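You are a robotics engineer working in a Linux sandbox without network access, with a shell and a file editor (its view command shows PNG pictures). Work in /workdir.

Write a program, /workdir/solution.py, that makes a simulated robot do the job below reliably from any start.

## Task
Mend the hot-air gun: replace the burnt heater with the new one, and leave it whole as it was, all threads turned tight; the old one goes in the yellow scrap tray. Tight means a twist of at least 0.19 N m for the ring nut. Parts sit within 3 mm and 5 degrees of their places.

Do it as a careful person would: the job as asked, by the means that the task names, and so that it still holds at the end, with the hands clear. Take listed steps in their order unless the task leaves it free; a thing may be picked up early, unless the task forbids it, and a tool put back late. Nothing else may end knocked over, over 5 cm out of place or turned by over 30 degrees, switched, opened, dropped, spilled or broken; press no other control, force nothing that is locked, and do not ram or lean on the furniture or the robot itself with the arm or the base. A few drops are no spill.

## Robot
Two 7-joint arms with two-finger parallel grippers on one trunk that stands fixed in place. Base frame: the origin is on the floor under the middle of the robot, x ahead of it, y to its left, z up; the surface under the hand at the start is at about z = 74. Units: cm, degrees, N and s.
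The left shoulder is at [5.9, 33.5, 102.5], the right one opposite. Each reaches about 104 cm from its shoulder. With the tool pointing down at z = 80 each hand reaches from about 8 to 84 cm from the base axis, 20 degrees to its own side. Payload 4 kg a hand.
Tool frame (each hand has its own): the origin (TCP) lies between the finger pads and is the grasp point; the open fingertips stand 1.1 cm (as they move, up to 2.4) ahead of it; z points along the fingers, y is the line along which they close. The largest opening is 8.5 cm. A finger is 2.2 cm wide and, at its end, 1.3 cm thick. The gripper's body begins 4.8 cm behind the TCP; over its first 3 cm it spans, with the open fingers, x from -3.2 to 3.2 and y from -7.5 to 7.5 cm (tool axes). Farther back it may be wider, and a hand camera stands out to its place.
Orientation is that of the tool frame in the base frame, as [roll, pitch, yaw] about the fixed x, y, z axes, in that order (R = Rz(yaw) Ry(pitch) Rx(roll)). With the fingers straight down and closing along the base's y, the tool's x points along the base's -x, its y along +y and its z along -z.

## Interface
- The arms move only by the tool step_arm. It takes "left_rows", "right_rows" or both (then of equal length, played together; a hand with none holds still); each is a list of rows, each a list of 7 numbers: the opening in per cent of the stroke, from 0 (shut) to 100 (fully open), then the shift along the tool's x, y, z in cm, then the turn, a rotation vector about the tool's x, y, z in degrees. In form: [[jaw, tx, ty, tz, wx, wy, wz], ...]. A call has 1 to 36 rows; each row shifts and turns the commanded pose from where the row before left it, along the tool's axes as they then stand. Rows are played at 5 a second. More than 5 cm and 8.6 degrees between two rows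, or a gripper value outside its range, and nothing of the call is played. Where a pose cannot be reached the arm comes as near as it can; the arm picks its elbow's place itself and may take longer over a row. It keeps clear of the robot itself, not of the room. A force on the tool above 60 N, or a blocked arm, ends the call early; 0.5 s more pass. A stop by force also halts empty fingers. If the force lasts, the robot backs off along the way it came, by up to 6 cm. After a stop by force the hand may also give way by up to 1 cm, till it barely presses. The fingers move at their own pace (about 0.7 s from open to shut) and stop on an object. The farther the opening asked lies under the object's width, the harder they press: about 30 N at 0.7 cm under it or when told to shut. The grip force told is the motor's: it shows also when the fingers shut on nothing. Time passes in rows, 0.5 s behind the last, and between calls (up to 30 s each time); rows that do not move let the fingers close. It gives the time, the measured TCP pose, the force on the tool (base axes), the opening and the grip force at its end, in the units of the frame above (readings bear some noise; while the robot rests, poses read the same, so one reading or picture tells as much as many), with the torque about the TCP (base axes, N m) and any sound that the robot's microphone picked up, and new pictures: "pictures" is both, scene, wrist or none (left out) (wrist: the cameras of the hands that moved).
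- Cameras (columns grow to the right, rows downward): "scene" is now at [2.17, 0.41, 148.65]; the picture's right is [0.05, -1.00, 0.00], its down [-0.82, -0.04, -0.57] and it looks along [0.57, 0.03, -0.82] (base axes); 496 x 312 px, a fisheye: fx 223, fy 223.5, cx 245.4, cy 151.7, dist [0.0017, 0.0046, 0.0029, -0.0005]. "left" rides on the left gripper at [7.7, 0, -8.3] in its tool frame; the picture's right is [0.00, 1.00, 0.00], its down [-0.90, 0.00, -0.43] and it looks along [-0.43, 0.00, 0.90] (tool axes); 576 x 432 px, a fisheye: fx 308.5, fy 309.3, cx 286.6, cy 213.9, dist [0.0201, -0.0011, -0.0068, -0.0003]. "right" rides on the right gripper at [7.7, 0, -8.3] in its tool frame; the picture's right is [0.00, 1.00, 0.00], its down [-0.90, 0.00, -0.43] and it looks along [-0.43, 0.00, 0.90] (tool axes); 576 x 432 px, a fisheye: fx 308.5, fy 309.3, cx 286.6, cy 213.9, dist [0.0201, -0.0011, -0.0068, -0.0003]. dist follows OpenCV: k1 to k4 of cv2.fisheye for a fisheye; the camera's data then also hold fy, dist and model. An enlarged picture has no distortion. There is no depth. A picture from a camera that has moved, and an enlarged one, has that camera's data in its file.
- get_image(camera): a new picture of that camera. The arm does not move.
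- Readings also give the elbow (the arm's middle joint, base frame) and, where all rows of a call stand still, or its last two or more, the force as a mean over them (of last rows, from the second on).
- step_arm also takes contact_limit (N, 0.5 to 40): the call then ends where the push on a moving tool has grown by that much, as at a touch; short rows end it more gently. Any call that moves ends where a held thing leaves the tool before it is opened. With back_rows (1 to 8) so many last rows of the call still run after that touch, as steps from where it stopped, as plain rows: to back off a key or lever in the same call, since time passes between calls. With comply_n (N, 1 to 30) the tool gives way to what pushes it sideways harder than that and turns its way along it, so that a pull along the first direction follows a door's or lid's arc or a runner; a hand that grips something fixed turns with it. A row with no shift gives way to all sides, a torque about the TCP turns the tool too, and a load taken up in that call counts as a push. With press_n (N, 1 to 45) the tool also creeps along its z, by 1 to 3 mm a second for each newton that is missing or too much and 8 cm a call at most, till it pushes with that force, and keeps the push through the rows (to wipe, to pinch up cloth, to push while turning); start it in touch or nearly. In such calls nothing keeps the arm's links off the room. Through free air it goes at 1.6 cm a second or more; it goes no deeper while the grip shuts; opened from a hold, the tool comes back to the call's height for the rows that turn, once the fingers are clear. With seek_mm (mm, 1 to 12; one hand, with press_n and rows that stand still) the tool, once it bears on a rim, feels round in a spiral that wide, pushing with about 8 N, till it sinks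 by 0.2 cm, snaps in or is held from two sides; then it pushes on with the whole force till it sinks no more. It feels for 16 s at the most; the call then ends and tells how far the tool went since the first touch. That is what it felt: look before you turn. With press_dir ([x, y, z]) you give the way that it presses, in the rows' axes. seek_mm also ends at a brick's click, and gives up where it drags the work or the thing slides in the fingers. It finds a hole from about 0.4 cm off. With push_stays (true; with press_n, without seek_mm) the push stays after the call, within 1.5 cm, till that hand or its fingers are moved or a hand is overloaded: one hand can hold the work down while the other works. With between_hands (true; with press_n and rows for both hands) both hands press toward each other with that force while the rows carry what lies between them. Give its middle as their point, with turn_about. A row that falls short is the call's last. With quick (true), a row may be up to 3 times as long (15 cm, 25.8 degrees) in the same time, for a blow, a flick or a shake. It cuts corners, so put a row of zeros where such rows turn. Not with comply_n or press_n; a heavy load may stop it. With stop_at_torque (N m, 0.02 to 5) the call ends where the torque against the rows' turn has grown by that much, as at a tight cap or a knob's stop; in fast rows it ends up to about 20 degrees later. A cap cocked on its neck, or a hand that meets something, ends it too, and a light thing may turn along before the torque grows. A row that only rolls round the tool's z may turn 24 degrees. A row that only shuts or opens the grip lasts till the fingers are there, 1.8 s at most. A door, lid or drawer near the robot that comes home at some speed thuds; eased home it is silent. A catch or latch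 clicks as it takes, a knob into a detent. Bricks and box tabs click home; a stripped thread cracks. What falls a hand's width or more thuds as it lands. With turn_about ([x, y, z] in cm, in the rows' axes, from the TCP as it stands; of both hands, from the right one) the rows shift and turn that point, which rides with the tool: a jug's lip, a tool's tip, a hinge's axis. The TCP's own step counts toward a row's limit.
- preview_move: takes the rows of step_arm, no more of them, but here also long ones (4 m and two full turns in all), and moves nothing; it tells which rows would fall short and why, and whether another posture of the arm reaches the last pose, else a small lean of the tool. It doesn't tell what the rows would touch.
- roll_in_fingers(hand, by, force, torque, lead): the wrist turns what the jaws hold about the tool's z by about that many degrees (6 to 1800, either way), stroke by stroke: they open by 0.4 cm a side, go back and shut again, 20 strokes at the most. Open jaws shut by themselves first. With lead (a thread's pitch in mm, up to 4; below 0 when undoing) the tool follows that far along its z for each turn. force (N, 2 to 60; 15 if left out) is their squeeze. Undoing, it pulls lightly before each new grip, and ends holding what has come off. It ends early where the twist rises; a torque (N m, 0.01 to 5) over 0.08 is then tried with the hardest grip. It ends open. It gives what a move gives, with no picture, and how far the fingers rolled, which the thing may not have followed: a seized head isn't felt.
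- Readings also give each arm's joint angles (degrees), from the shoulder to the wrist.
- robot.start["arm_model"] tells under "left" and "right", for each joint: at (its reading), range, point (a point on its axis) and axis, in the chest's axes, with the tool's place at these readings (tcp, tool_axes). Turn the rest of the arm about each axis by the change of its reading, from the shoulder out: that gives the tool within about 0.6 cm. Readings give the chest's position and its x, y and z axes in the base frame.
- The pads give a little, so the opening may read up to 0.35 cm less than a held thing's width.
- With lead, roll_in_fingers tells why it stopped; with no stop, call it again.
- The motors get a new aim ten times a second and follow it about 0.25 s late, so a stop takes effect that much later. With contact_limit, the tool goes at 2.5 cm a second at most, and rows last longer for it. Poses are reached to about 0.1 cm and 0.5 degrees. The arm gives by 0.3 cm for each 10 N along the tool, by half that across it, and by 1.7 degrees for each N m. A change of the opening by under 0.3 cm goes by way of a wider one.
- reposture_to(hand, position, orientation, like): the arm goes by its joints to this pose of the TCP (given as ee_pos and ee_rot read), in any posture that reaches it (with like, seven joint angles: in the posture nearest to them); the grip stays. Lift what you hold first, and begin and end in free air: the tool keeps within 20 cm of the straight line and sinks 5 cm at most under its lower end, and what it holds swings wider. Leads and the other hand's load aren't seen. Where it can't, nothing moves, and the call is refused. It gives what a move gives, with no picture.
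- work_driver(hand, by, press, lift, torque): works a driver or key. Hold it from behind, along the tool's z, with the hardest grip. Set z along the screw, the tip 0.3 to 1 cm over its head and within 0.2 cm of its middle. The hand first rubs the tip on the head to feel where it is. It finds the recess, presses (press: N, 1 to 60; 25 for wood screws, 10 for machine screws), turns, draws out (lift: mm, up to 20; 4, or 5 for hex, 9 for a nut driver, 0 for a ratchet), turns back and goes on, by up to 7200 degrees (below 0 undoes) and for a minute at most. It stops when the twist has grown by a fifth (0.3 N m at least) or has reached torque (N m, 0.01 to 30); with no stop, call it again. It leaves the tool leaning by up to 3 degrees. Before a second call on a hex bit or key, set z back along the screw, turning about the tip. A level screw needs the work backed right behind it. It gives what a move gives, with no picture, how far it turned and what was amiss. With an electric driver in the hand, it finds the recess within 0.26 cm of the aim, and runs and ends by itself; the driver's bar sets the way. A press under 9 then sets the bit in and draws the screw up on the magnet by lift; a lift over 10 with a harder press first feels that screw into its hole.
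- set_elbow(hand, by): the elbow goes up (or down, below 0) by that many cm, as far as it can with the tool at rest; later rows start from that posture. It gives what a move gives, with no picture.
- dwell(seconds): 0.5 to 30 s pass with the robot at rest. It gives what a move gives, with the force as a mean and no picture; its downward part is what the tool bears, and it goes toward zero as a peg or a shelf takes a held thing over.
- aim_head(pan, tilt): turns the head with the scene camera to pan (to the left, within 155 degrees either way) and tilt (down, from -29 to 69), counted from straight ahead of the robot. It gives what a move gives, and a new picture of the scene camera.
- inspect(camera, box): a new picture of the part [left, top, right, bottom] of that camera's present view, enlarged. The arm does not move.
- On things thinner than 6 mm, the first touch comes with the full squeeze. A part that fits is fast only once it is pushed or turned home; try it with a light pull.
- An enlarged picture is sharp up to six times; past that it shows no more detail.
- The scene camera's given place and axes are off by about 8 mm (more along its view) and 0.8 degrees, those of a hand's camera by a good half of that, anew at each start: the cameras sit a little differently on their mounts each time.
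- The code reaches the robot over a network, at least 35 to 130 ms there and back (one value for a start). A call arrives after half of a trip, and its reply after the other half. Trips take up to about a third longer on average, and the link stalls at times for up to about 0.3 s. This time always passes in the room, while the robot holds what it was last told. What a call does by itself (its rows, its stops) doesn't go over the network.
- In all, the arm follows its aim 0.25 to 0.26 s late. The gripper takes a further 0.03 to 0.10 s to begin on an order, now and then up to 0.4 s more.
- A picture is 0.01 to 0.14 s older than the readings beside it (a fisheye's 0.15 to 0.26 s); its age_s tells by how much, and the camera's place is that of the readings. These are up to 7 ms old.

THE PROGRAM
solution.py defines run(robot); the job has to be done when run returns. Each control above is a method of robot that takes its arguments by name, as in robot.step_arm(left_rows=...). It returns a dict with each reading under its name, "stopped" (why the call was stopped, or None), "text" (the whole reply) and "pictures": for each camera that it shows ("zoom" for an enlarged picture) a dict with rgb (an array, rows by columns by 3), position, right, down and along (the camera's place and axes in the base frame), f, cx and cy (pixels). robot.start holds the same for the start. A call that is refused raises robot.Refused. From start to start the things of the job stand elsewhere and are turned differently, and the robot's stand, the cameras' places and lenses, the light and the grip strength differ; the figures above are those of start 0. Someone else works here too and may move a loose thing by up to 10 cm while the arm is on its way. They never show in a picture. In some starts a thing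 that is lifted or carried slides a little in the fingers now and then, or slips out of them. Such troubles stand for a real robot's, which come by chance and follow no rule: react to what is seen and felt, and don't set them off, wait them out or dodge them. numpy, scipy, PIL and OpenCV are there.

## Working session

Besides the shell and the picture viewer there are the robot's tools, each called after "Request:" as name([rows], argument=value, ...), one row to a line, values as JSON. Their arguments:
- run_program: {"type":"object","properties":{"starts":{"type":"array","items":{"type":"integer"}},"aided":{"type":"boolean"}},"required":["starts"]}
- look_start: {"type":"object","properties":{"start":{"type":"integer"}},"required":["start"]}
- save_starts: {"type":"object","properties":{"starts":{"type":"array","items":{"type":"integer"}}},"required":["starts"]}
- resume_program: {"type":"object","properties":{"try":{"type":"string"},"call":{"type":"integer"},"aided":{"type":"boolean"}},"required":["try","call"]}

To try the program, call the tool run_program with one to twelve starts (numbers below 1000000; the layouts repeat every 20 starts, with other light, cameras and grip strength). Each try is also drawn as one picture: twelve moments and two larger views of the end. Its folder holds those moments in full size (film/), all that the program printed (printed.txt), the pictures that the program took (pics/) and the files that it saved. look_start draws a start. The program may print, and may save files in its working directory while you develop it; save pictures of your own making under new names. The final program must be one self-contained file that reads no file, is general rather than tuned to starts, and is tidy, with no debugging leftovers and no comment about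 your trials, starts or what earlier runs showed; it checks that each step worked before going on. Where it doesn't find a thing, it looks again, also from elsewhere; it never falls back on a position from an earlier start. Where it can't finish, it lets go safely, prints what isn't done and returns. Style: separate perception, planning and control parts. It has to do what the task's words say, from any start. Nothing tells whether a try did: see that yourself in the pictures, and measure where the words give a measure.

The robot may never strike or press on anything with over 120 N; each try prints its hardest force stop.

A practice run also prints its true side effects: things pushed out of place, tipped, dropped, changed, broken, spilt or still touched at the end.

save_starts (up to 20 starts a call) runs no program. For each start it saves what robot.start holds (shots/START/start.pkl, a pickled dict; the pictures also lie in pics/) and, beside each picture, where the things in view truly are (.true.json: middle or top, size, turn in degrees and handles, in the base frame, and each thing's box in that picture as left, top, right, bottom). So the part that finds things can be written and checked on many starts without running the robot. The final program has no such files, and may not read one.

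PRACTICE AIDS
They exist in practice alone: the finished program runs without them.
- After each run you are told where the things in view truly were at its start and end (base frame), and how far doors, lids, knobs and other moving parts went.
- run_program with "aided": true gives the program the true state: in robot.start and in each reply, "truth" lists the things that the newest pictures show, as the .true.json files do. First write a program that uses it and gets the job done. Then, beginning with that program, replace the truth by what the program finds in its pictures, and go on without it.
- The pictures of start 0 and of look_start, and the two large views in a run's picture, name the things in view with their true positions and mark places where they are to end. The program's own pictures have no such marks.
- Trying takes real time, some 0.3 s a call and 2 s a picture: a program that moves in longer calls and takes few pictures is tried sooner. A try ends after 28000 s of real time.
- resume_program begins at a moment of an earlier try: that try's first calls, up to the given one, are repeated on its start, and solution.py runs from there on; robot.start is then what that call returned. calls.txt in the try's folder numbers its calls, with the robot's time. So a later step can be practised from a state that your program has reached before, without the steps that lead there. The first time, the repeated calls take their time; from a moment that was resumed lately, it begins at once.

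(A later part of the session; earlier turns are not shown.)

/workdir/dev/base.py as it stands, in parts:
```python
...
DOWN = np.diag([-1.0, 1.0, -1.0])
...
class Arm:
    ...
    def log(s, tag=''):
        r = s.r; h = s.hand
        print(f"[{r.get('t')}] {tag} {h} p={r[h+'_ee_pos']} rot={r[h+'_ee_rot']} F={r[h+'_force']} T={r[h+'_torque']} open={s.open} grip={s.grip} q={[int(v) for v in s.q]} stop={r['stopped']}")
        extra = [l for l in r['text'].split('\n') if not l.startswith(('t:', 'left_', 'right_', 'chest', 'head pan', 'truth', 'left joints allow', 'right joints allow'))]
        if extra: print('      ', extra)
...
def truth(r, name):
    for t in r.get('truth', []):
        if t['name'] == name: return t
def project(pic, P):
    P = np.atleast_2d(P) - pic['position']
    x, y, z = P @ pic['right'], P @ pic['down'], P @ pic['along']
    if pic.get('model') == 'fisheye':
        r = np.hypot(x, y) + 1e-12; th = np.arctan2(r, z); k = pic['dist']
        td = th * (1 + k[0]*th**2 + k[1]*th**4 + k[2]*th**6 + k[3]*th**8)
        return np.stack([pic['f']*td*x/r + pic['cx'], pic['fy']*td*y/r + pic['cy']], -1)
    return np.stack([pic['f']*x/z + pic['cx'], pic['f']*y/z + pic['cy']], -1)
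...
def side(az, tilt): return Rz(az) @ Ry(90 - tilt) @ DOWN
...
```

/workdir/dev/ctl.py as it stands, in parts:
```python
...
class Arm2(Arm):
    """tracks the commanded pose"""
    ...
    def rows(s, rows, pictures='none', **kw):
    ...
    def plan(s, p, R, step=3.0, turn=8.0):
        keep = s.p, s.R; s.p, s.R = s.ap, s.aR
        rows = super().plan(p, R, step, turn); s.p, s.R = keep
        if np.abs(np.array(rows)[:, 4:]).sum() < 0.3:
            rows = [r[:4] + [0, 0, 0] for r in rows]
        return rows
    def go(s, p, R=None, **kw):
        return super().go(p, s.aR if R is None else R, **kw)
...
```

Request:
run_program(starts=[1,3,4], aided=true)

```text
start 1: the program ran to its end; ended at 367 s after 129 calls; force stops 0; side effects: wj gun nut is still touched; wj heater old was dropped, not set down; picture: runs/012_start1/film.png
truly, at the start (base frame, cm): new heater middle [40.3, 9.5, 79.2], turned -90.0 degrees; steel barrel middle [48.3, -2.5, 92.4], turned -90.0 degrees; air nozzle middle [48.3, -2.5, 97.0], turned -90.0 degrees; ring nut middle [48.3, -2.5, 89.0], turned -90.0 degrees; scrap yellow top [39.7, -15.3, 75.3], turned -90.0 degrees; hot-air gun handle middle [48.3, -2.5, 82.0], turned -90.0 degrees; hot-air gun board middle [47.3, -2.5, 76.5], turned -90.0 degrees
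truly, at the end (base frame, cm): steel barrel middle [48.3, -2.5, 92.5], turned -91.0 degrees; air nozzle middle [48.3, -2.5, 97.0], turned -91.0 degrees; ring nut middle [48.3, -2.5, 89.0], turned 9.0 degrees; burnt heater middle [41.5, -18.9, 77.4], turned -121.0 degrees; scrap yellow top [39.7, -15.3, 75.3], turned -90.0 degrees; hot-air gun handle middle [48.3, -2.5, 82.0], turned -92.0 degrees; hot-air gun board middle [47.3, -2.5, 76.5], turned -90.0 degrees; yellow scrap tray middle [39.7, -15.3, 76.1], turned -90.0 degrees; hot-air gun leaflet middle [76.5, 12.2, 87.3], turned -83.0 degrees
=4.24 grip=33.7 q=[-14, 85, -74, 66, 7, 74, 97] stop=None
[299.4] tight 10 left p=[48.32, -2.4, 89.51] rot=[-179.9, -70.0, -127.7] F=[1.0, 0.9, 0.2] T=[0.06, -0.11, 0.08] open=4.14 grip=26.2 q=[-14, 85, -74, 66, 7, 74, 97] stop=None
[305.7] tight 11 left p=[48.36, -2.48, 89.47] rot=[-179.6, -69.8, -128.4] F=[0.7, -0.8, -0.5] T=[0.0, -0.06, 0.01] open=4.25 grip=42.0 q=[-13, 85, -73, 65, 6, 74, 98] stop=None
[312.0] tight 12 left p=[48.27, -2.45, 89.5] rot=[-180.0, -69.8, -127.9] F=[0.1, -0.2, -0.2] T=[0.08, 0.07, 0.06] open=4.25 grip=41.7 q=[-14, 85, -74, 65, 7, 74, 97] stop=None
[318.4] tight 13 left p=[48.3, -2.43, 89.5] rot=[179.8, -69.9, -127.7] F=[0.8, 0.2, 0.2] T=[0.1, 0.11, 0.03] open=4.17 grip=32.7 q=[-14, 85, -73, 65, 6, 74, 98] stop=None
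[324.6] tight 14 left p=[48.34, -2.44, 89.48] rot=[179.8, -70.0, -127.7] F=[0.9, -0.2, 0.0] T=[0.15, -0.07, -0.01] open=4.21 grip=33.9 q=[-14, 85, -74, 65, 7, 74, 97] stop=None
[331.8] tight 15 left p=[48.34, -2.45, 89.45] rot=[-179.9, -69.9, -128.1] F=[1.2, 0.4, 0.0] T=[0.05, -0.02, 0.03] open=4.24 grip=42.1 q=[-14, 85, -74, 65, 7, 74, 98] stop=None
[338.1] tight 16 left p=[48.3, -2.47, 89.46] rot=[-179.7, -69.7, -128.2] F=[1.1, -0.3, -0.8] T=[0.0, -0.05, 0.03] open=4.2 grip=33.4 q=[-13, 85, -73, 65, 6, 74, 98] stop=None
[344.1] tight 17 left p=[48.31, -2.45, 89.5] rot=[-179.6, -70.0, -128.0] F=[0.8, 0.1, -0.4] T=[0.05, -0.03, 0.03] open=4.16 grip=33.9 q=[-14, 85, -74, 66, 7, 74, 98] stop=None
[352.3] tight 18 left p=[48.33, -2.46, 89.51] rot=[-179.0, -69.7, -128.8] F=[0.2, 0.3, 0.2] T=[-0.01, -0.02, 0.04] open=4.24 grip=41.6 q=[-14, 85, -73, 66, 6, 74, 98] stop=None
[359.6] tight 19 left p=[48.3, -2.47, 89.59] rot=[-178.9, -69.8, -128.9] F=[0.5, 0.7, 2.6] T=[0.06, -0.07, 0.03] open=4.24 grip=37.4 q=[-14, 85, -74, 66, 7, 74, 97] stop=None
[367.1] tight 20 left p=[48.37, -2.45, 89.53] rot=[-179.2, -70.0, -128.2] F=[-1.1, -0.4, 0.1] T=[-0.06, -0.04, 0.02] open=4.17 grip=33.9 q=[-14, 85, -74, 66, 6, 74, 98] stop=stopped in row 6 (left hand): the torque grew by the amount asked; the commanded pose is now the measured one
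       ['stopped in row 6 (left hand): the torque grew by the amount asked; the commanded pose is now the measured one']
      T steel barrel [48.3, -2.5, 92.5] [3.2, 3.2, 7.7] yaw -91.0 tilt 0 [88.6, 96.3]
      T ring nut [48.3, -2.5, 89.0] [4.3, 4.3, 2.7] yaw 9.0 tilt 0 [87.6, 90.4]
      T hot-air gun handle [48.3, -2.5, 82.0] [5.6, 3.9, 13.2] yaw -92.0 tilt 0 [75.4, 88.6]
real 971.3548846244812

start 3: the program ran to its end; ended at 349 s after 131 calls; force stops 0; side effects: wj gun nut is still touched; wj heater old was dropped, not set down; picture: runs/012_start3/film.png
truly, at the start (base frame, cm): new heater middle [45.3, 14.5, 79.2], turned -90.0 degrees; steel barrel middle [53.3, 2.5, 92.4], turned -90.0 degrees; air nozzle middle [53.3, 2.5, 97.0], turned -90.0 degrees; ring nut middle [53.3, 2.5, 89.0], turned -90.0 degrees; scrap yellow top [44.7, -10.3, 75.3], turned -90.0 degrees; hot-air gun handle middle [53.3, 2.5, 82.0], turned -90.0 degrees; yellow scrap tray middle [44.7, -10.3, 76.1], turned -90.0 degrees
truly, at the end (base frame, cm): steel barrel middle [53.4, 2.5, 92.5], turned -86.0 degrees; air nozzle middle [53.4, 2.5, 97.0], turned -86.0 degrees; ring nut middle [53.3, 2.5, 89.0], turned 9.0 degrees; burnt heater middle [56.2, -33.0, 74.9], turned 126.0 degrees; scrap yellow top [44.7, -10.3, 75.3], turned -90.0 degrees; hot-air gun handle middle [53.3, 2.5, 82.0], turned -89.0 degrees; hot-air gun board middle [52.3, 2.5, 76.5], turned -90.0 degrees; yellow scrap tray middle [44.7, -10.3, 76.1], turned -90.0 degrees; hot-air gun leaflet middle [82.3, 29.3, 87.3], turned -80.0 degrees
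.3 q=[-4, 73, -32, 52, -30, 92, 121] stop=None
[287.0] tight 11 left p=[53.31, 2.48, 89.49] rot=[-179.8, -69.8, -128.2] F=[-0.8, 0.8, -4.7] T=[-0.04, 0.03, -0.01] open=4.22 grip=26.8 q=[-5, 73, -33, 53, -29, 91, 121] stop=None
[293.8] tight 12 left p=[53.36, 2.52, 89.58] rot=[180.0, -70.0, -127.8] F=[-0.3, -0.1, 0.5] T=[-0.03, -0.04, 0.0] open=4.2 grip=26.3 q=[-6, 74, -34, 53, -28, 91, 120] stop=None
[299.9] tight 13 left p=[53.4, 2.51, 89.44] rot=[-180.0, -69.9, -127.9] F=[-0.2, 0.2, 0.8] T=[-0.11, -0.03, 0.03] open=4.13 grip=26.1 q=[-5, 74, -34, 53, -28, 91, 120] stop=None
[305.9] tight 14 left p=[53.33, 2.52, 89.5] rot=[179.8, -70.1, -127.7] F=[-0.7, 1.0, 0.6] T=[-0.03, 0.0, 0.0] open=4.24 grip=25.9 q=[-5, 73, -33, 53, -29, 91, 121] stop=None
[312.8] tight 15 left p=[53.38, 2.49, 89.5] rot=[179.5, -70.0, -127.4] F=[0.5, -0.5, -0.7] T=[-0.02, 0.02, 0.0] open=4.24 grip=25.9 q=[-5, 73, -32, 52, -30, 92, 121] stop=None
[319.8] tight 16 left p=[53.38, 2.5, 89.59] rot=[179.6, -69.9, -127.4] F=[-0.8, 2.4, 3.4] T=[0.07, 0.01, -0.01] open=4.12 grip=26.1 q=[-5, 73, -32, 53, -29, 91, 121] stop=None
[325.8] tight 17 left p=[53.32, 2.5, 89.44] rot=[179.1, -69.9, -127.3] F=[-0.9, -0.2, -0.4] T=[-0.01, 0.04, 0.03] open=4.23 grip=26.7 q=[-5, 74, -34, 52, -28, 91, 120] stop=None
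[331.9] tight 18 left p=[53.34, 2.49, 89.45] rot=[-180.0, -70.0, -127.9] F=[-0.3, 0.5, 1.4] T=[0.05, 0.03, 0.01] open=4.23 grip=25.8 q=[-5, 73, -34, 53, -28, 91, 120] stop=None
[337.9] tight 19 left p=[53.3, 2.48, 89.47] rot=[179.5, -70.0, -127.6] F=[-2.1, 0.8, -0.2] T=[0.02, 0.16, -0.03] open=4.1 grip=25.9 q=[-5, 73, -32, 52, -29, 92, 121] stop=None
[343.9] tight 20 left p=[53.36, 2.46, 89.49] rot=[179.3, -69.8, -127.2] F=[-1.4, 0.1, -0.4] T=[0.03, 0.08, 0.18] open=4.19 grip=26.5 q=[-5, 73, -31, 53, -30, 91, 121] stop=None
[349.3] tight 21 left p=[53.32, 2.54, 89.52] rot=[179.5, -70.1, -82.3] F=[-0.1, -1.7, 0.4] T=[0.01, -0.05, 0.02] open=4.23 grip=26.5 q=[-27, 62, -46, 107, -68, 32, 149] stop=stopped in row 2 (left hand): the torque grew by the amount asked; the commanded pose is now the measured one
       ['stopped in row 2 (left hand): the torque grew by the amount asked; the commanded pose is now the measured one']
      T steel barrel [53.4, 2.5, 92.5] [3.2, 3.2, 7.7] yaw -86.0 tilt 0 [88.6, 96.3]
      T ring nut [53.3, 2.5, 89.0] [4.3, 4.3, 2.7] yaw 9.0 tilt 0 [87.6, 90.4]
      T hot-air gun handle [53.3, 2.5, 82.0] [5.6, 3.9, 13.2] yaw -89.0 tilt 0 [75.4, 88.6]
real 785.9248099327087

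start 4: the program ran to its end; ended at 226 s after 88 calls; force stops 0; side effects: wj heater old was dropped, not set down; picture: runs/012_start4/film.png
truly, at the start (base frame, cm): new heater middle [55.3, 9.5, 79.2], turned -90.0 degrees; steel barrel middle [63.3, -2.5, 92.4], turned -90.0 degrees; air nozzle middle [63.3, -2.5, 97.0], turned -90.0 degrees; ring nut middle [63.3, -2.5, 89.0], turned -90.0 degrees; scrap yellow top [54.7, -15.3, 75.3], turned -90.0 degrees
truly, at the end (base frame, cm): new heater middle [62.7, 9.8, 75.8], turned 177.0 degrees; mica hood middle [107.2, -8.9, 75.1], turned -177.0 degrees; steel barrel middle [61.9, -12.4, 77.1], turned 41.0 degrees; air nozzle middle [61.8, -16.8, 76.1], turned 41.0 degrees; ring nut middle [61.9, -12.4, 77.0], turned -2.0 degrees; burnt heater middle [56.4, -14.8, 76.2], turned -176.0 degrees; scrap yellow top [54.7, -15.3, 75.3], turned -90.0 degrees; hot-air gun handle middle [63.3, -2.5, 82.0], turned -90.0 degrees; hot-air gun board middle [62.3, -2.5, 76.5], turned -90.0 degrees; yellow scrap tray middle [54.7, -15.3, 76.1], turned -90.0 degrees; hot-air gun leaflet middle [91.3, 19.1, 87.3], turned -89.0 degrees
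7]
      T mica hood [63.3, -2.3, 91.7] [2.2, 2.2, 6.2] yaw -88.0 tilt 0 [88.6, 94.8]
      T steel barrel [72.7, 4.4, 78.7] [3.2, 3.2, 7.7] yaw -87.0 tilt 0 [74.9, 82.6]
      T ring nut [72.7, 4.3, 76.2] [4.3, 4.3, 2.7] yaw 1.0 tilt 0 [74.9, 77.6]
      T hot-air gun handle [63.3, -2.5, 82.0] [5.6, 3.9, 13.2] yaw -90.0 tilt 0 [75.4, 88.6]
[211.3] grip left p=[72.56, 4.72, 79.44] rot=[179.8, -70.1, -94.8] F=[0.6, 0.7, -0.2] T=[-0.01, -0.01, -0.01] open=2.63 grip=30.4 q=[3, 85, 14, 35, -83, 89, 121] stop=None
[214.8] over left p=[63.12, -2.6, 101.62] rot=[179.9, -70.0, -94.9] F=[-1.1, 0.1, -0.4] T=[0.01, 0.02, -0.03] open=2.63 grip=31.1 q=[14, 52, 16, 69, -83, 86, 120] stop=None
      inhand steel barrel [-0.57 -0.01  0.53] tilt 0 yaw -86.0 [63.1, -2.9, 100.9]
[216.8] in left p=[63.19, -2.66, 99.36] rot=[179.8, -70.0, -94.8] F=[-0.4, -0.7, 0.7] T=[0.04, 0.03, 0.0] open=2.63 grip=31.2 q=[13, 54, 15, 70, -83, 86, 123] stop=stopped in row 7 (left hand): the force on the tool changed by as much as was asked; the commanded pose now lies on the row's line, as far along as the tool got
       ["stopped in row 7 (left hand): the force on the tool changed by as much as was asked; the commanded pose now lies on the row's line, as far along as the tool got"]
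      inhand steel barrel [-0.5  -0.04  0.54] tilt 0 yaw -86.0 [63.2, -3.0, 98.7]
      T mica hood [107.2, -8.9, 75.1] [2.2, 2.2, 6.2] yaw -177.0 tilt 90 [73.9, 76.3]
      T steel barrel [61.9, -12.4, 77.1] [3.2, 3.2, 7.7] yaw 41.0 tilt 104 [74.3, 80.0]
      T ring nut [61.9, -12.4, 77.0] [4.3, 4.3, 2.7] yaw -2.0 tilt 95 [74.3, 79.8]
      T hot-air gun handle [63.3, -2.5, 82.0] [5.6, 3.9, 13.2] yaw -90.0 tilt 0 [75.4, 88.6]
real 475.47161197662354
[225.8] tight 0 left p=[63.36, -2.38, 89.38] rot=[-179.9, -70.1, -66.6] F=[-0.2, 0.7, 0.2] T=[-0.04, 0.02, -0.02] open=3.53 grip=0.0 q=[17, 52, 9, 103, -115, 63, 152] stop=stopped in row 2 (left hand): the torque grew by the amount asked; the commanded pose is now the measured one
       ['stopped in row 2 (left hand): the torque grew by the amount asked; the commanded pose is now the measured one']
      T mica hood [107.2, -8.9, 75.1] [2.2, 2.2, 6.2] yaw -177.0 tilt 90 [73.9, 76.3]
      T steel barrel [61.9, -12.4, 77.1] [3.2, 3.2, 7.7] yaw 41.0 tilt 104 [74.3, 80.0]
      T ring nut [61.9, -12.4, 77.0] [4.3, 4.3, 2.7] yaw -2.0 tilt 95 [74.3, 79.8]
      T hot-air gun handle [63.3, -2.5, 82.0] [5.6, 3.9, 13.2] yaw -90.0 tilt 0 [75.4, 88.6]
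real 483.2661476135254
```

```bash
cd /workdir; ls runs
```

```text
002_start1
003_start0
004_start0
005_start0
006_start0
007_start0
008_start0
009_start0
010_start0
011_start0
012_start1
012_start3
012_start4
```

```bash
cd /workdir; cat > dev/show.sh <<'EOF'
#!/bin/bash
# compact log view
sed -e 's/ left p=/ p=/' -e 's/stop=None//' -e 's/stop=stopped in row/STOP/' -e 's/(left hand): the//' -e 's/, /,/g' "$1" | grep -v '^ *\[.stopped' | cut -c1-${2:-170}
EOF
chmod +x dev/show.sh; for s in 1 3; do echo == $s; dev/show.sh runs/012_start$s/printed.txt | grep -v 'tight\|T hot-air\|T new\|T yellow' | head -48; done
```

```text
== 1
[3.0]  p=[45.23,17.46,108.02] rot=[179.9,-19.8,-90.0] F=[0.5,-1.3,0.6] T=[0.05,-0.04,0.01] open=8.52 grip=0.1 q=[-16,14,-30,89,-12,74,79] 
[6.9] at nut p=[48.25,-2.56,88.92] rot=[-179.7,-70.1,-77.4] F=[0.7,0.7,0.6] T=[0.03,0.03,-0.06] open=5.63 grip=0.1 q=[-33,93,-83,121,-52,-19,146] 
[12.1] un p=[48.3,-2.49,88.98] rot=[179.9,-70.1,-76.8] F=[2.2,-0.7,0.1] T=[-0.11,-0.1,0.0] open=4.2 grip=33.7 q=[-32,85,-76,121,-28,-12,118] 
[32.7] un p=[48.23,-2.48,89.03] rot=[179.4,-70.3,-76.4] F=[0.5,-0.4,2.4] T=[-0.07,0.02,0.07] open=4.27 grip=41.6 q=[-32,85,-76,121,-24,-11,114] 
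[53.1] un p=[48.27,-2.5,88.98] rot=[179.5,-70.1,-76.5] F=[-1.0,-0.4,0.2] T=[0.02,0.03,0.03] open=4.25 grip=42.3 q=[-32,85,-76,121,-25,-12,115] 
[73.7] un p=[48.33,-2.52,89.0] rot=[179.5,-70.2,-76.4] F=[0.2,-1.8,0.3] T=[-0.18,-0.01,0.06] open=4.14 grip=33.7 q=[-32,85,-75,121,-24,-11,113] 
[94.2] un p=[48.31,-2.52,88.99] rot=[179.3,-70.1,-76.5] F=[-0.1,0.6,0.7] T=[-0.13,0.04,-0.01] open=4.18 grip=33.4 q=[-32,84,-75,120,-25,-11,114] 
[114.8] un p=[48.27,-2.53,89.01] rot=[179.9,-70.1,-77.0] F=[0.0,0.1,0.2] T=[-0.03,0.07,-0.01] open=4.25 grip=41.9 q=[-32,85,-76,121,-26,-11,115] 
      T steel barrel [48.3,-2.5,92.4] [3.2,3.2,7.7] yaw -89.0 tilt 0 [88.6,96.3]
      T ring nut [48.3,-2.5,89.6] [4.3,4.3,2.7] yaw -1.0 tilt 0 [88.2,90.9]
real 322.3360662460327
[129.3] grip p=[48.3,-2.51,92.99] rot=[-179.8,-70.2,-94.9] F=[0.0,0.6,-0.3] T=[0.02,0.0,0.01] open=2.64 grip=41.8 q=[-29,72,-69,104,-17,24,104] 
[131.1] lifted p=[48.25,-2.54,101.46] rot=[-179.8,-70.0,-95.3] F=[-0.1,-0.8,-1.0] T=[-0.01,0.03,-0.01] open=2.64 grip=41.7 q=[-30,62,-73,101,-20,30,96] 
      inhand steel barrel [-0.51 -0.05  0.24] tilt 0 yaw -89.0 [48.3,-2.6,100.9]
[134.7] carried p=[57.83,4.44,80.9] rot=[-179.4,-70.0,-95.5] F=[-0.4,-0.8,-0.5] T=[0.04,0.03,0.0] open=2.64 grip=42.1 q=[-29,86,-60,81,-9,42,110] 
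      inhand steel barrel [-0.55  0.03  0.25] tilt 0 yaw -89.0 [57.8,4.4,80.3]
[136.3] down p=[57.86,4.48,79.34] rot=[-179.6,-69.9,-95.4] F=[-0.8,0.1,0.1] T=[0.0,0.01,0.02] open=2.64 grip=41.5 q=[-29,87,-60,81,-9,42,111] STOP 5  force on the tool ch
[144.5] grip p=[48.33,-2.54,92.96] rot=[-179.7,-69.9,-95.3] F=[0.1,0.2,0.6] T=[0.03,0.02,0.02] open=2.12 grip=41.5 q=[-29,72,-69,104,-16,24,103] 
[146.1] lifted p=[48.33,-2.52,100.18] rot=[-179.7,-69.9,-95.3] F=[0.5,0.1,-1.8] T=[-0.02,0.0,0.0] open=2.12 grip=41.8 q=[-30,63,-72,102,-20,29,98] 
      inhand mica hood [-1.21  0.03  0.42] tilt 0 yaw -88.0 [48.3,-2.5,98.9]
[150.1] carried p=[56.31,14.05,80.79] rot=[-179.6,-70.0,-95.4] F=[-0.6,0.9,0.6] T=[-0.01,0.03,0.01] open=2.12 grip=41.6 q=[-40,85,-59,83,-6,50,112] 
      inhand mica hood [-1.23  0.02  0.4 ] tilt 0 yaw -88.0 [56.3,14.1,79.5]
[151.7] down p=[56.24,14.02,79.25] rot=[-179.6,-69.9,-95.4] F=[0.2,0.0,-0.3] T=[-0.03,-0.02,0.04] open=2.12 grip=42.4 q=[-39,86,-58,82,-6,50,113] STOP 5  force on the too
[159.8] grip p=[48.36,-2.51,92.83] rot=[-179.6,-69.9,-95.4] F=[-0.3,0.2,0.4] T=[0.01,0.03,0.02] open=1.65 grip=37.3 q=[-29,72,-69,103,-16,24,103] 
      inhand burnt heater [-1.97  0.02  0.69] tilt 0 yaw -90.0 [48.3,-2.5,94.9]
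[163.7] over tray p=[41.83,-13.82,100.84] rot=[179.4,-1.8,-91.1] F=[0.6,0.2,-0.4] T=[-0.01,0.01,-0.01] open=1.65 grip=37.5 q=[43,41,-18,54,10,84,32] 
       ['left hand out of reach,approached as far as the arm can: row 10 (row 10: the arm would meet the other arm; short by 1.4 cm and 7.0 degrees)']
[167.6] low p=[41.67,-14.15,98.94] rot=[179.3,-0.2,-91.1] F=[-0.3,0.5,-0.4] T=[-0.02,0.03,-0.02] open=1.65 grip=36.9 q=[29,68,-100,53,77,110,3] 
       ['left hand out of reach,approached as far as the arm can: row 1 (row 1: the arm would meet the other arm; short by 0.9 cm and 1.0 degrees)']
      inhand burnt heater [-2.05  0.    0.73] tilt 70 yaw -77.0 [41.7,-12.1,98.2]
[169.3] touch p=[41.65,-14.16,98.94] rot=[179.2,-0.1,-91.2] F=[-0.2,0.4,0.2] T=[-0.03,0.0,-0.04] open=1.65 grip=36.7 q=[29,68,-100,53,77,110,3] 
       ['left hand out of reach,approached as far as the arm can: row 1 (row 1: the arm would meet the other arm; short by 0.5 cm and 0.0 degrees)']
      T burnt heater [41.5,-19.3,77.5] [1.7,1.7,7.8] yaw -118.0 tilt 68 [75.1,79.9]
[174.7]  p=[40.75,16.09,98.45] rot=[-178.8,-70.5,-95.9] F=[0.1,0.3,-0.4] T=[0.02,0.01,-0.03] open=5.07 grip=0.2 q=[-48,113,-130,115,59,73,28] 
[176.2]  p=[40.78,16.05,83.63] rot=[179.0,-70.1,-94.3] F=[0.3,1.1,-0.9] T=[0.0,0.03,0.0] open=5.07 grip=0.1 q=[-61,113,-94,113,55,56,57] 
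[177.7] at p=[40.19,9.52,81.3] rot=[179.1,-69.9,-94.3] F=[-0.5,0.2,-0.4] T=[0.0,0.04,0.01] open=5.07 grip=0.0 q=[-54,109,-84,116,57,40,56] 
[178.9] grip p=[40.21,9.56,81.31] rot=[179.2,-69.9,-94.4] F=[0.0,-1.0,0.3] T=[-0.04,-0.03,0.01] open=1.62 grip=33.1 q=[-54,109,-84,116,57,40,56] 
[183.2] over p=[48.48,-2.6,95.51] rot=[179.1,-69.9,-94.3] F=[0.5,-0.1,-0.5] T=[0.01,0.03,-0.01] open=1.62 grip=33.0 q=[-31,91,-96,103,49,35,43] 
      inhand new heater [-1.95 -0.04  0.82] tilt 0 yaw -90.0 [48.5,-2.7,93.4]
[185.6] in p=[48.35,-2.44,92.79] rot=[179.2,-69.9,-94.3] F=[0.6,0.4,0.7] T=[0.02,0.0,-0.01] open=1.62 grip=33.1 q=[-31,94,-94,103,50,34,45] STOP 9  force on the tool chan
      inhand new heater [-1.94  0.03  0.78] tilt 0 yaw -90.0 [48.3,-2.5,90.7]
      T burnt heater [41.5,-19.3,77.5] [1.7,1.7,7.8] yaw -118.0 tilt 68 [75.1,79.9]
[194.5] grip p=[56.18,14.02,79.27] rot=[179.2,-69.9,-94.3] F=[0.3,0.5,-0.5] T=[0.01,0.0,0.04] open=2.11 grip=42.2 q=[-44,111,-96,82,47,62,74] 
[198.4] over p=[48.28,-2.44,100.14] rot=[179.2,-69.9,-94.4] F=[-0.6,-0.2,0.6] T=[0.05,-0.05,-0.01] open=2.11 grip=41.7 q=[-31,86,-99,102,45,36,41] 
      inhand mica hood [-1.18 -0.02  0.39] tilt 0 yaw -88.0 [48.3,-2.4,98.9]
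[202.3] in p=[48.32,-2.48,92.94] rot=[179.1,-69.9,-94.3] F=[0.1,0.7,0.7] T=[0.03,-0.01,-0.02] open=2.11 grip=41.9 q=[-31,93,-93,103,49,33,46] STOP 16  force on the tool c
      inhand mica hood [-1.16  0.01  0.45] tilt 0 yaw -87.0 [48.3,-2.5,91.7]
      T mica hood [48.3,-2.4,91.7] [2.2,2.2,6.2] yaw -87.0 tilt 0 [88.6,94.8]
== 3
[3.0]  p=[50.23,22.57,107.89] rot=[179.9,-20.1,-89.8] F=[0.5,-0.7,0.2] T=[0.01,0.0,0.0] open=8.53 grip=0.0 q=[15,18,22,82,-27,83,99] 
[6.7] at nut p=[53.27,2.53,88.96] rot=[179.8,-70.0,-76.9] F=[0.1,-0.5,-0.3] T=[-0.02,0.01,-0.02] open=5.64 grip=0.1 q=[3,49,0,114,-99,66,162] 
[10.9] un p=[53.29,2.48,88.92] rot=[-179.7,-70.1,-77.4] F=[-0.4,-0.9,0.2] T=[-0.1,-0.03,0.0] open=4.18 grip=26.1 q=[2,49,0,114,-99,66,163] 
[28.9] un p=[53.31,2.48,88.92] rot=[-179.6,-70.2,-77.5] F=[0.6,-1.6,0.9] T=[-0.1,0.02,-0.04] open=4.25 grip=26.1 q=[-1,50,-6,114,-98,62,164] 
[46.7] un p=[53.28,2.49,89.03] rot=[-179.3,-70.1,-77.8] F=[1.1,-0.4,4.2] T=[-0.13,0.02,-0.08] open=4.24 grip=26.2 q=[-8,51,-15,113,-96,55,165] 
[66.0] un p=[53.32,2.46,88.92] rot=[-180.0,-70.1,-76.9] F=[-0.3,-0.2,0.0] T=[-0.25,-0.04,0.0] open=4.2 grip=25.7 q=[-20,57,-35,113,-91,39,166] 
[85.2] un p=[53.29,2.48,88.98] rot=[-179.6,-70.2,-77.5] F=[0.7,0.1,3.3] T=[-0.11,-0.04,0.0] open=4.09 grip=26.2 q=[-29,65,-51,112,-84,24,165] 
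[105.1] un p=[53.24,2.44,88.9] rot=[-179.6,-70.1,-77.6] F=[0.5,-1.3,0.1] T=[-0.24,-0.01,0.01] open=4.21 grip=26.2 q=[-32,68,-55,112,-81,19,164] 
      T steel barrel [53.3,2.5,92.4] [3.2,3.2,7.7] yaw -88.0 tilt 0 [88.6,96.3]
      T ring nut [53.3,2.5,89.6] [4.3,4.3,2.7] yaw 3.0 tilt 0 [88.2,90.9]
real 291.3700180053711
[119.3] grip p=[53.26,2.46,92.97] rot=[179.9,-70.1,-95.0] F=[0.6,0.4,-0.3] T=[-0.02,0.02,0.0] open=2.64 grip=25.9 q=[-22,58,-41,95,-49,49,130] 
[121.1] lifted p=[53.32,2.5,101.42] rot=[179.9,-70.0,-94.9] F=[-0.8,0.5,-0.9] T=[-0.03,0.0,0.02] open=2.64 grip=27.1 q=[-23,49,-43,92,-49,55,120] 
      inhand steel barrel [-0.49  0.02  0.18] tilt 0 yaw -88.0 [53.3,2.5,100.9]
[124.7] carried p=[62.86,9.5,80.81] rot=[-179.9,-70.2,-95.1] F=[0.0,-0.4,0.3] T=[0.0,-0.02,0.0] open=2.64 grip=26.0 q=[-21,77,-34,68,-38,63,128] 
      inhand steel barrel [-0.48 -0.04  0.17] tilt 0 yaw -88.0 [62.9,9.5,80.3]
[126.4] down p=[62.79,9.46,79.32] rot=[180.0,-70.1,-95.0] F=[0.4,-0.4,0.8] T=[-0.01,0.02,-0.02] open=2.64 grip=26.0 q=[-21,79,-34,68,-38,62,128] STOP 5  force on the tool
[134.8] grip p=[53.22,2.5,93.04] rot=[179.8,-70.1,-94.9] F=[0.4,0.0,0.5] T=[0.0,-0.02,0.01] open=2.13 grip=25.8 q=[-23,59,-42,95,-48,49,129] 
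[136.4] lifted p=[53.28,2.46,100.26] rot=[179.9,-70.0,-95.0] F=[-0.4,-0.7,-1.0] T=[0.01,-0.02,-0.01] open=2.13 grip=26.3 q=[-23,50,-43,93,-49,54,121] 
      inhand mica hood [-1.29 -0.02  0.43] tilt 0 yaw -88.0 [53.3,2.5,98.9]
[140.5] carried p=[61.28,19.04,80.73] rot=[180.0,-70.2,-95.1] F=[-0.5,0.1,0.4] T=[0.02,0.01,-0.02] open=2.13 grip=25.8 q=[-29,77,-32,68,-34,70,129] 
      inhand mica hood [-1.27 -0.01  0.39] tilt 0 yaw -88.0 [61.3,19.1,79.4]
[142.2] down p=[61.27,19.03,79.32] rot=[179.9,-70.1,-94.9] F=[0.6,-0.4,0.6] T=[-0.02,0.02,0.01] open=2.13 grip=26.5 q=[-29,78,-32,67,-34,70,130] STOP 5  force on the tool
[151.0] grip p=[53.3,2.4,92.73] rot=[179.7,-70.0,-94.7] F=[-0.3,-0.7,0.3] T=[-0.01,0.01,0.01] open=1.62 grip=27.0 q=[-23,60,-43,94,-47,48,128] 
      inhand burnt heater [-1.94  0.01  0.56] tilt 0 yaw -89.0 [53.4,2.6,94.9]
[155.0] over tray p=[46.61,-9.09,100.92] rot=[179.6,-0.3,-90.8] F=[0.4,-0.3,-0.7] T=[-0.04,0.0,-0.01] open=1.62 grip=26.2 q=[42,40,-6,54,3,85,42] 
       ['left hand out of reach,approached as far as the arm can: row 10 (row 10: the arm would meet the other arm; short by 1.1 cm and 5.0 degrees)']
[155.8] low p=[46.6,-9.06,100.85] rot=[179.5,-0.3,-90.9] F=[0.1,-0.7,-0.1] T=[-0.03,0.03,-0.01] open=1.62 grip=27.1 q=[42,40,-6,54,3,85,42] 
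       ['left hand out of reach,approached as far as the arm can: row 1 (row 1: the arm would meet the other arm; short by 2.8 cm and 3.0 degrees)']
      inhand burnt heater [-1.96  0.03  0.54] tilt 70 yaw -75.0 [46.6,-7.1,100.3]
[157.5] touch p=[46.6,-9.06,100.86] rot=[179.5,-0.3,-90.9] F=[-0.1,-0.5,-0.3] T=[0.01,0.03,0.02] open=1.62 grip=26.9 q=[42,40,-6,54,3,85,42] 
       ['left hand out of reach,approached as far as the arm can: row 1 (row 1: the arm would meet the other arm; short by 0.5 cm and 0.0 degrees)']
      T burnt heater [54.1,-30.1,74.9] [1.7,1.7,7.8] yaw 126.0 tilt 90 [73.9,75.8]
[163.9]  p=[45.98,21.08,98.53] rot=[-178.6,-70.2,-96.3] F=[-0.1,-0.8,0.7] T=[0.05,-0.03,0.04] open=5.07 grip=0.2 q=[-46,47,-38,102,-41,70,133] 
[165.5]  p=[46.02,21.06,83.68] rot=[-178.6,-70.3,-96.5] F=[0.5,0.3,0.5] T=[0.0,0.0,-0.03] open=5.07 grip=0.0 q=[-43,65,-32,101,-37,59,145] 
[166.9] at p=[45.39,14.48,81.33] rot=[-178.9,-70.2,-96.3] F=[-0.2,0.5,0.2] T=[0.01,0.02,0.04] open=5.07 grip=0.1 q=[-38,69,-36,106,-41,48,148] 
[168.1] grip p=[45.38,14.51,81.37] rot=[-178.9,-70.2,-96.2] F=[-0.1,0.3,0.8] T=[0.03,0.08,-0.02] open=1.65 grip=20.3 q=[-38,69,-36,106,-41,48,148] 
[172.4] over p=[53.33,2.44,95.58] rot=[-179.2,-70.2,-95.9] F=[0.7,-0.2,-0.6] T=[-0.03,-0.01,-0.03] open=1.65 grip=20.9 q=[-22,56,-42,94,-49,51,127] 
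      inhand new heater [-2.04  0.04  0.78] tilt 0 yaw -90.0 [53.3,2.4,93.4]
[174.8] in p=[53.3,2.47,92.85] rot=[-179.3,-70.1,-95.8] F=[0.0,-0.2,1.1] T=[-0.02,0.0,0.0] open=1.65 grip=20.6 q=[-22,59,-41,94,-49,49,130] STOP 9  force on the tool chan
      inhand new heater [-2.   0.   0.8] tilt 0 yaw -90.0 [53.3,2.4,90.7]
      T burnt heater [56.2,-33.0,74.9] [1.7,1.7,7.8] yaw 126.0 tilt 90 [73.7,76.0]
[183.8] grip p=[61.29,19.12,79.32] rot=[-179.3,-70.1,-95.8] F=[0.9,0.1,0.5] T=[0.03,0.0,0.01] open=2.12 grip=26.4 q=[-29,78,-32,67,-34,70,130] 
[187.9] over p=[53.21,2.5,100.17] rot=[-179.2,-70.1,-95.8] F=[0.2,-0.4,0.2] T=[-0.02,0.01,-0.01] open=2.12 grip=26.5 q=[-23,50,-43,93,-49,54,122] 
      inhand mica hood [-1.16  0.01  0.53] tilt 0 yaw -87.0 [53.2,2.4,98.9]
[191.8] in p=[53.29,2.42,93.04] rot=[-179.3,-70.1,-95.8] F=[-0.8,0.5,-0.1] T=[-0.01,0.03,0.0] open=2.12 grip=26.5 q=[-23,59,-42,94,-48,49,129] STOP 16  force on the tool 
      inhand mica hood [-1.25 -0.01  0.47] tilt 0 yaw -87.0 [53.3,2.4,91.7]
      T mica hood [53.3,2.4,91.7] [2.2,2.2,6.2] yaw -87.0 tilt 0 [88.6,94.8]
```

```bash
cd /workdir; dev/show.sh runs/012_start4/printed.txt | grep -v 'tight\|T hot-air\|T yellow' | sed -n '3,48p'
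```

```text
[11.8] un p=[63.26,-2.45,88.87] rot=[-179.6,-70.3,-64.5] F=[-0.4,-0.8,-0.6] T=[-0.08,-0.05,-0.02] open=4.23 grip=30.8 q=[5,52,-8,104,-116,52,162] 
[31.4] un p=[63.24,-2.49,88.95] rot=[-179.5,-70.5,-64.7] F=[0.9,-0.2,2.0] T=[-0.04,0.01,-0.02] open=4.18 grip=24.9 q=[8,52,-4,104,-117,55,160] 
[51.7] un p=[63.24,-2.52,88.98] rot=[-179.8,-70.3,-64.1] F=[2.0,0.2,1.9] T=[-0.07,-0.13,-0.04] open=4.2 grip=25.1 q=[9,52,-3,105,-118,55,160] 
[70.9] un p=[63.28,-2.59,88.88] rot=[-179.3,-70.2,-64.7] F=[0.2,-1.3,0.0] T=[-0.15,-0.05,-0.02] open=4.22 grip=31.0 q=[8,52,-5,104,-117,54,161] 
[90.8] un p=[63.26,-2.61,88.98] rot=[-180.0,-70.3,-63.8] F=[0.8,-0.2,-1.0] T=[-0.01,-0.07,0.0] open=4.22 grip=31.1 q=[9,52,-4,105,-118,54,160] 
[110.9] un p=[63.22,-2.51,89.0] rot=[-179.3,-70.5,-64.8] F=[3.1,-2.1,4.2] T=[-0.27,0.0,-0.04] open=4.21 grip=30.9 q=[9,52,-3,105,-117,55,160] 
      T steel barrel [63.3,-2.5,92.4] [3.2,3.2,7.7] yaw -89.0 tilt 0 [88.6,96.3]
      T ring nut [63.3,-2.5,89.6] [4.3,4.3,2.7] yaw -1.0 tilt 0 [88.2,90.9]
real 300.11579990386963
[125.2] grip p=[63.46,-2.33,92.95] rot=[179.7,-69.9,-94.7] F=[0.4,-0.4,-0.1] T=[-0.01,-0.02,0.01] open=2.67 grip=31.0 q=[7,59,3,70,-77,78,128] 
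[127.0] lifted p=[63.3,-2.58,101.44] rot=[179.8,-69.8,-94.9] F=[0.3,0.3,-0.5] T=[0.07,0.0,0.01] open=2.67 grip=31.5 q=[7,52,3,68,-75,80,119] 
      inhand steel barrel [-0.34 -0.02  0.36] tilt 0 yaw -88.0 [63.3,-2.8,101.0]
[130.5] carried p=[72.81,4.5,81.08] rot=[179.8,-69.8,-94.9] F=[0.4,0.7,-1.2] T=[0.02,0.0,0.03] open=2.67 grip=31.1 q=[0,83,4,35,-73,86,119] 
      inhand steel barrel [-0.38 -0.01  0.35] tilt 0 yaw -88.0 [72.8,4.3,80.6]
[132.3] down p=[72.78,4.57,79.41] rot=[179.6,-69.9,-94.7] F=[0.3,0.2,0.2] T=[-0.03,-0.03,0.0] open=2.67 grip=31.3 q=[0,85,4,33,-73,86,119] STOP 6  force on the tool chang
[140.7] grip p=[63.44,-2.56,92.96] rot=[179.7,-69.9,-94.8] F=[0.7,0.5,0.1] T=[-0.03,-0.02,-0.01] open=2.1 grip=30.6 q=[6,59,1,70,-75,77,128] 
[142.3] lifted p=[63.3,-2.55,100.22] rot=[179.7,-69.8,-94.8] F=[0.0,0.3,-0.8] T=[0.02,0.01,-0.02] open=2.1 grip=30.6 q=[7,53,2,69,-74,79,120] 
      inhand mica hood [-1.16  0.    0.37] tilt 0 yaw -88.0 [63.3,-2.5,99.0]
[146.3] carried p=[71.32,14.06,80.8] rot=[180.0,-70.0,-95.1] F=[0.4,0.1,0.1] T=[0.07,0.0,-0.03] open=2.1 grip=31.4 q=[-7,82,5,38,-70,92,124] 
      inhand mica hood [-1.14  0.02  0.37] tilt 0 yaw -88.0 [71.3,14.1,79.6]
[148.1] down p=[71.24,14.11,79.26] rot=[179.7,-69.9,-94.8] F=[0.8,-0.7,0.3] T=[-0.03,-0.01,0.02] open=2.1 grip=30.7 q=[-7,84,4,37,-70,92,125] STOP 6  force on the tool ch
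[157.9] grip p=[63.55,-2.54,92.68] rot=[179.6,-69.9,-94.6] F=[0.1,0.0,0.4] T=[-0.02,0.04,0.02] open=1.63 grip=21.0 q=[6,60,0,70,-75,76,128] 
      inhand burnt heater [-1.76  0.04  0.69] tilt 1 yaw -89.0 [63.3,-2.4,95.1]
[162.1] over tray p=[56.83,-13.19,100.52] rot=[179.7,-3.5,-91.1] F=[1.3,0.4,-0.2] T=[0.01,0.0,0.01] open=1.63 grip=20.8 q=[41,65,30,2,-33,110,49] 
       ['left hand out of reach,approached as far as the arm can: row 10 (row 10: joint 4 at its end (1 is at the shoulder); short by 1.5 cm and 7.0 degrees)']
[164.7] low p=[55.81,-14.45,93.16] rot=[-180.0,4.0,-90.7] F=[-0.2,0.2,0.2] T=[-0.01,0.0,0.05] open=1.63 grip=21.3 q=[45,71,46,1,-43,109,47] 
       ['left hand out of reach,approached as far as the arm can: row 3 (row 3: joint 4 at its end (1 is at the shoulder); short by 0.9 cm and 1.0 degrees)']
      inhand burnt heater [-1.81  0.03  0.69] tilt 74 yaw -70.0 [55.8,-12.6,92.6]
[166.8] touch p=[55.49,-14.78,90.84] rot=[-179.8,6.1,-90.6] F=[0.3,-0.4,-1.0] T=[0.02,0.02,0.02] open=1.63 grip=21.6 q=[47,73,55,1,-50,109,46] 
       ['left hand out of reach,approached as far as the arm can: row 6 (row 6: joint 4 at its end (1 is at the shoulder); short by 0.6 cm and 1.0 degrees)']
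      T new heater [55.3,9.5,79.2] [1.7,1.7,7.8] yaw -90.0 tilt 0 [75.3,83.1]
      T burnt heater [56.4,-14.8,76.2] [1.7,1.7,7.8] yaw -176.0 tilt 90 [75.0,77.3]
[174.7]  p=[55.95,16.03,98.48] rot=[-179.5,-70.0,-95.4] F=[0.1,-0.1,-0.3] T=[0.01,0.0,0.01] open=5.12 grip=0.0 q=[3,49,28,87,-76,103,142] 
[177.1]  p=[55.92,16.12,83.95] rot=[179.7,-69.9,-94.7] F=[0.5,-0.6,0.5] T=[0.03,-0.01,-0.01] open=5.12 grip=0.0 q=[-1,64,20,86,-76,95,155] 
[178.5] at p=[55.25,9.78,81.17] rot=[179.6,-70.0,-94.6] F=[-0.5,0.3,0.0] T=[-0.01,0.0,-0.02] open=5.12 grip=0.2 q=[5,66,19,89,-82,90,156] 
[179.6] grip p=[55.24,9.77,81.21] rot=[179.7,-70.0,-94.7] F=[1.3,0.1,0.3] T=[-0.01,-0.01,-0.01] open=1.63 grip=24.1 q=[5,66,19,89,-82,90,156] 
[184.1] over p=[63.22,-2.43,95.74] rot=[179.6,-70.0,-94.6] F=[-0.2,0.7,0.4] T=[0.0,0.03,0.01] open=1.63 grip=23.9 q=[14,57,17,71,-86,86,127] 
      inhand new heater [-1.82 -0.01  0.95] tilt 0 yaw -90.0 [63.2,-2.7,93.7]
[185.8] in p=[63.39,-2.49,94.5] rot=[179.7,-69.9,-94.7] F=[1.6,0.3,0.5] T=[0.04,-0.02,-0.03] open=1.63 grip=23.7 q=[14,58,17,71,-86,86,128] STOP 6  force on the tool chan
      inhand new heater [-1.77 -0.04  0.98] tilt 0 yaw -90.0 [63.4,-2.8,92.5]
      T new heater [62.7,9.8,75.8] [1.7,1.7,7.8] yaw 177.0 tilt 90 [74.7,76.8]
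      T burnt heater [56.4,-14.8,76.2] [1.7,1.7,7.8] yaw -176.0 tilt 90 [75.0,77.3]
[194.9] grip p=[71.25,14.02,79.32] rot=[179.7,-70.0,-94.7] F=[-1.0,-0.1,-0.4] T=[-0.02,-0.04,0.0] open=2.12 grip=30.9 q=[-3,84,18,38,-83,96,126] 
[198.9] over p=[63.18,-2.45,100.11] rot=[-180.0,-70.0,-94.9] F=[0.4,0.6,-0.4] T=[-0.01,0.03,-0.01] open=2.12 grip=30.8 q=[14,53,16,70,-83,86,122] 
      inhand mica hood [-1.28 -0.01  0.31] tilt 0 yaw -88.0 [63.2,-2.3,98.8]
[202.8] in p=[63.35,-2.4,93.01] rot=[179.8,-70.0,-94.8] F=[0.4,0.8,1.0] T=[0.04,0.05,-0.03] open=2.12 grip=31.2 q=[13,59,15,71,-85,85,129] STOP 16  force on the tool chan
```

```bash
cd /workdir; cat >> dev/ctl.py <<'EOF'
def J(cm): return cm / 8.5 * 100
def still(j): return [[j, 0, 0, 0, 0, 0, 0]]
def cam_now(L, robot):
    p0 = robot.start['pictures'][L.hand]
    R0 = Rot.from_euler('xyz', robot.start[L.hand + '_ee_rot'], degrees=True).as_matrix(); t0 = np.array(robot.start[L.hand + '_ee_pos'])
    M = L.R @ R0.T
    c = {k: p0[k] for k in ('f', 'fy', 'cx', 'cy', 'dist', 'model')}
    c['position'] = L.p + M @ (p0['position'] - t0)
    for k in ('right', 'down', 'along'): c[k] = M @ p0[k]
    return c
def zoom_pts(L, robot, P, pad):
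    c = cam_now(L, robot); P = np.atleast_2d(P)
    uv = project(c, P); r = pad * c['f'] / np.linalg.norm(P - c['position'], axis=1)[:, None]
    lo, hi = (uv - r).min(0), (uv + r).max(0); m = (lo + hi) / 2; h = max((hi - lo).max() / 2, 48)
    box = np.clip([m[0] - h, m[1] - h, m[0] + h, m[1] + h], 0, [576, 432, 576, 432])
    return robot.inspect(camera=L.hand, box=[int(v) for v in box])
EOF
cat > dev/e10.py <<'EOF'
import time
def run(robot):
    L = Arm2(robot, 'left'); Rr = Arm2(robot, 'right'); t0 = time.time()
    G = np.array(truth(robot.start, 'ring nut')['centre']) * [1, 1, 0]; H = np.array(truth(robot.start, 'new heater')['centre']) * [1, 1, 0]
    Rr.go([32, -28, 123], DOWN); Rr.log('park'); print(Rr.r['right_elbow'])
    robot.aim_head(pan=0, tilt=55)
    robot.inspect(camera='scene', box=[160, 70, 330, 240])
    for k, (d, az, tilt) in enumerate((((-4, 3, 108), 15, 90), ((-2, 7, 108), 90, 90), ((-1, 5, 108), 180, 90), ((-3, 14, 100), 90, 45), ((0, 10, 95), 90, 20))):
        if k == 3: L.go(G + [-3, 10, 106], side(100, 80))
        L.rows(L.plan(G + d, side(az, tilt)) + still(100) * 2, pictures='wrist' if k in (0, 2) else 'none'); L.log('view'); print(L.r['left_elbow'])
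        zoom_pts(L, robot, [G + 98.8 * Z, G + 88 * Z], 3)
        if k < 4: zoom_pts(L, robot, [H + 83.1 * Z, H + 77 * Z], 2.5)
    print('real', time.time() - t0)
EOF
cat dev/base.py dev/ctl.py dev/e10.py > solution.py
```

```text
(no output)
```

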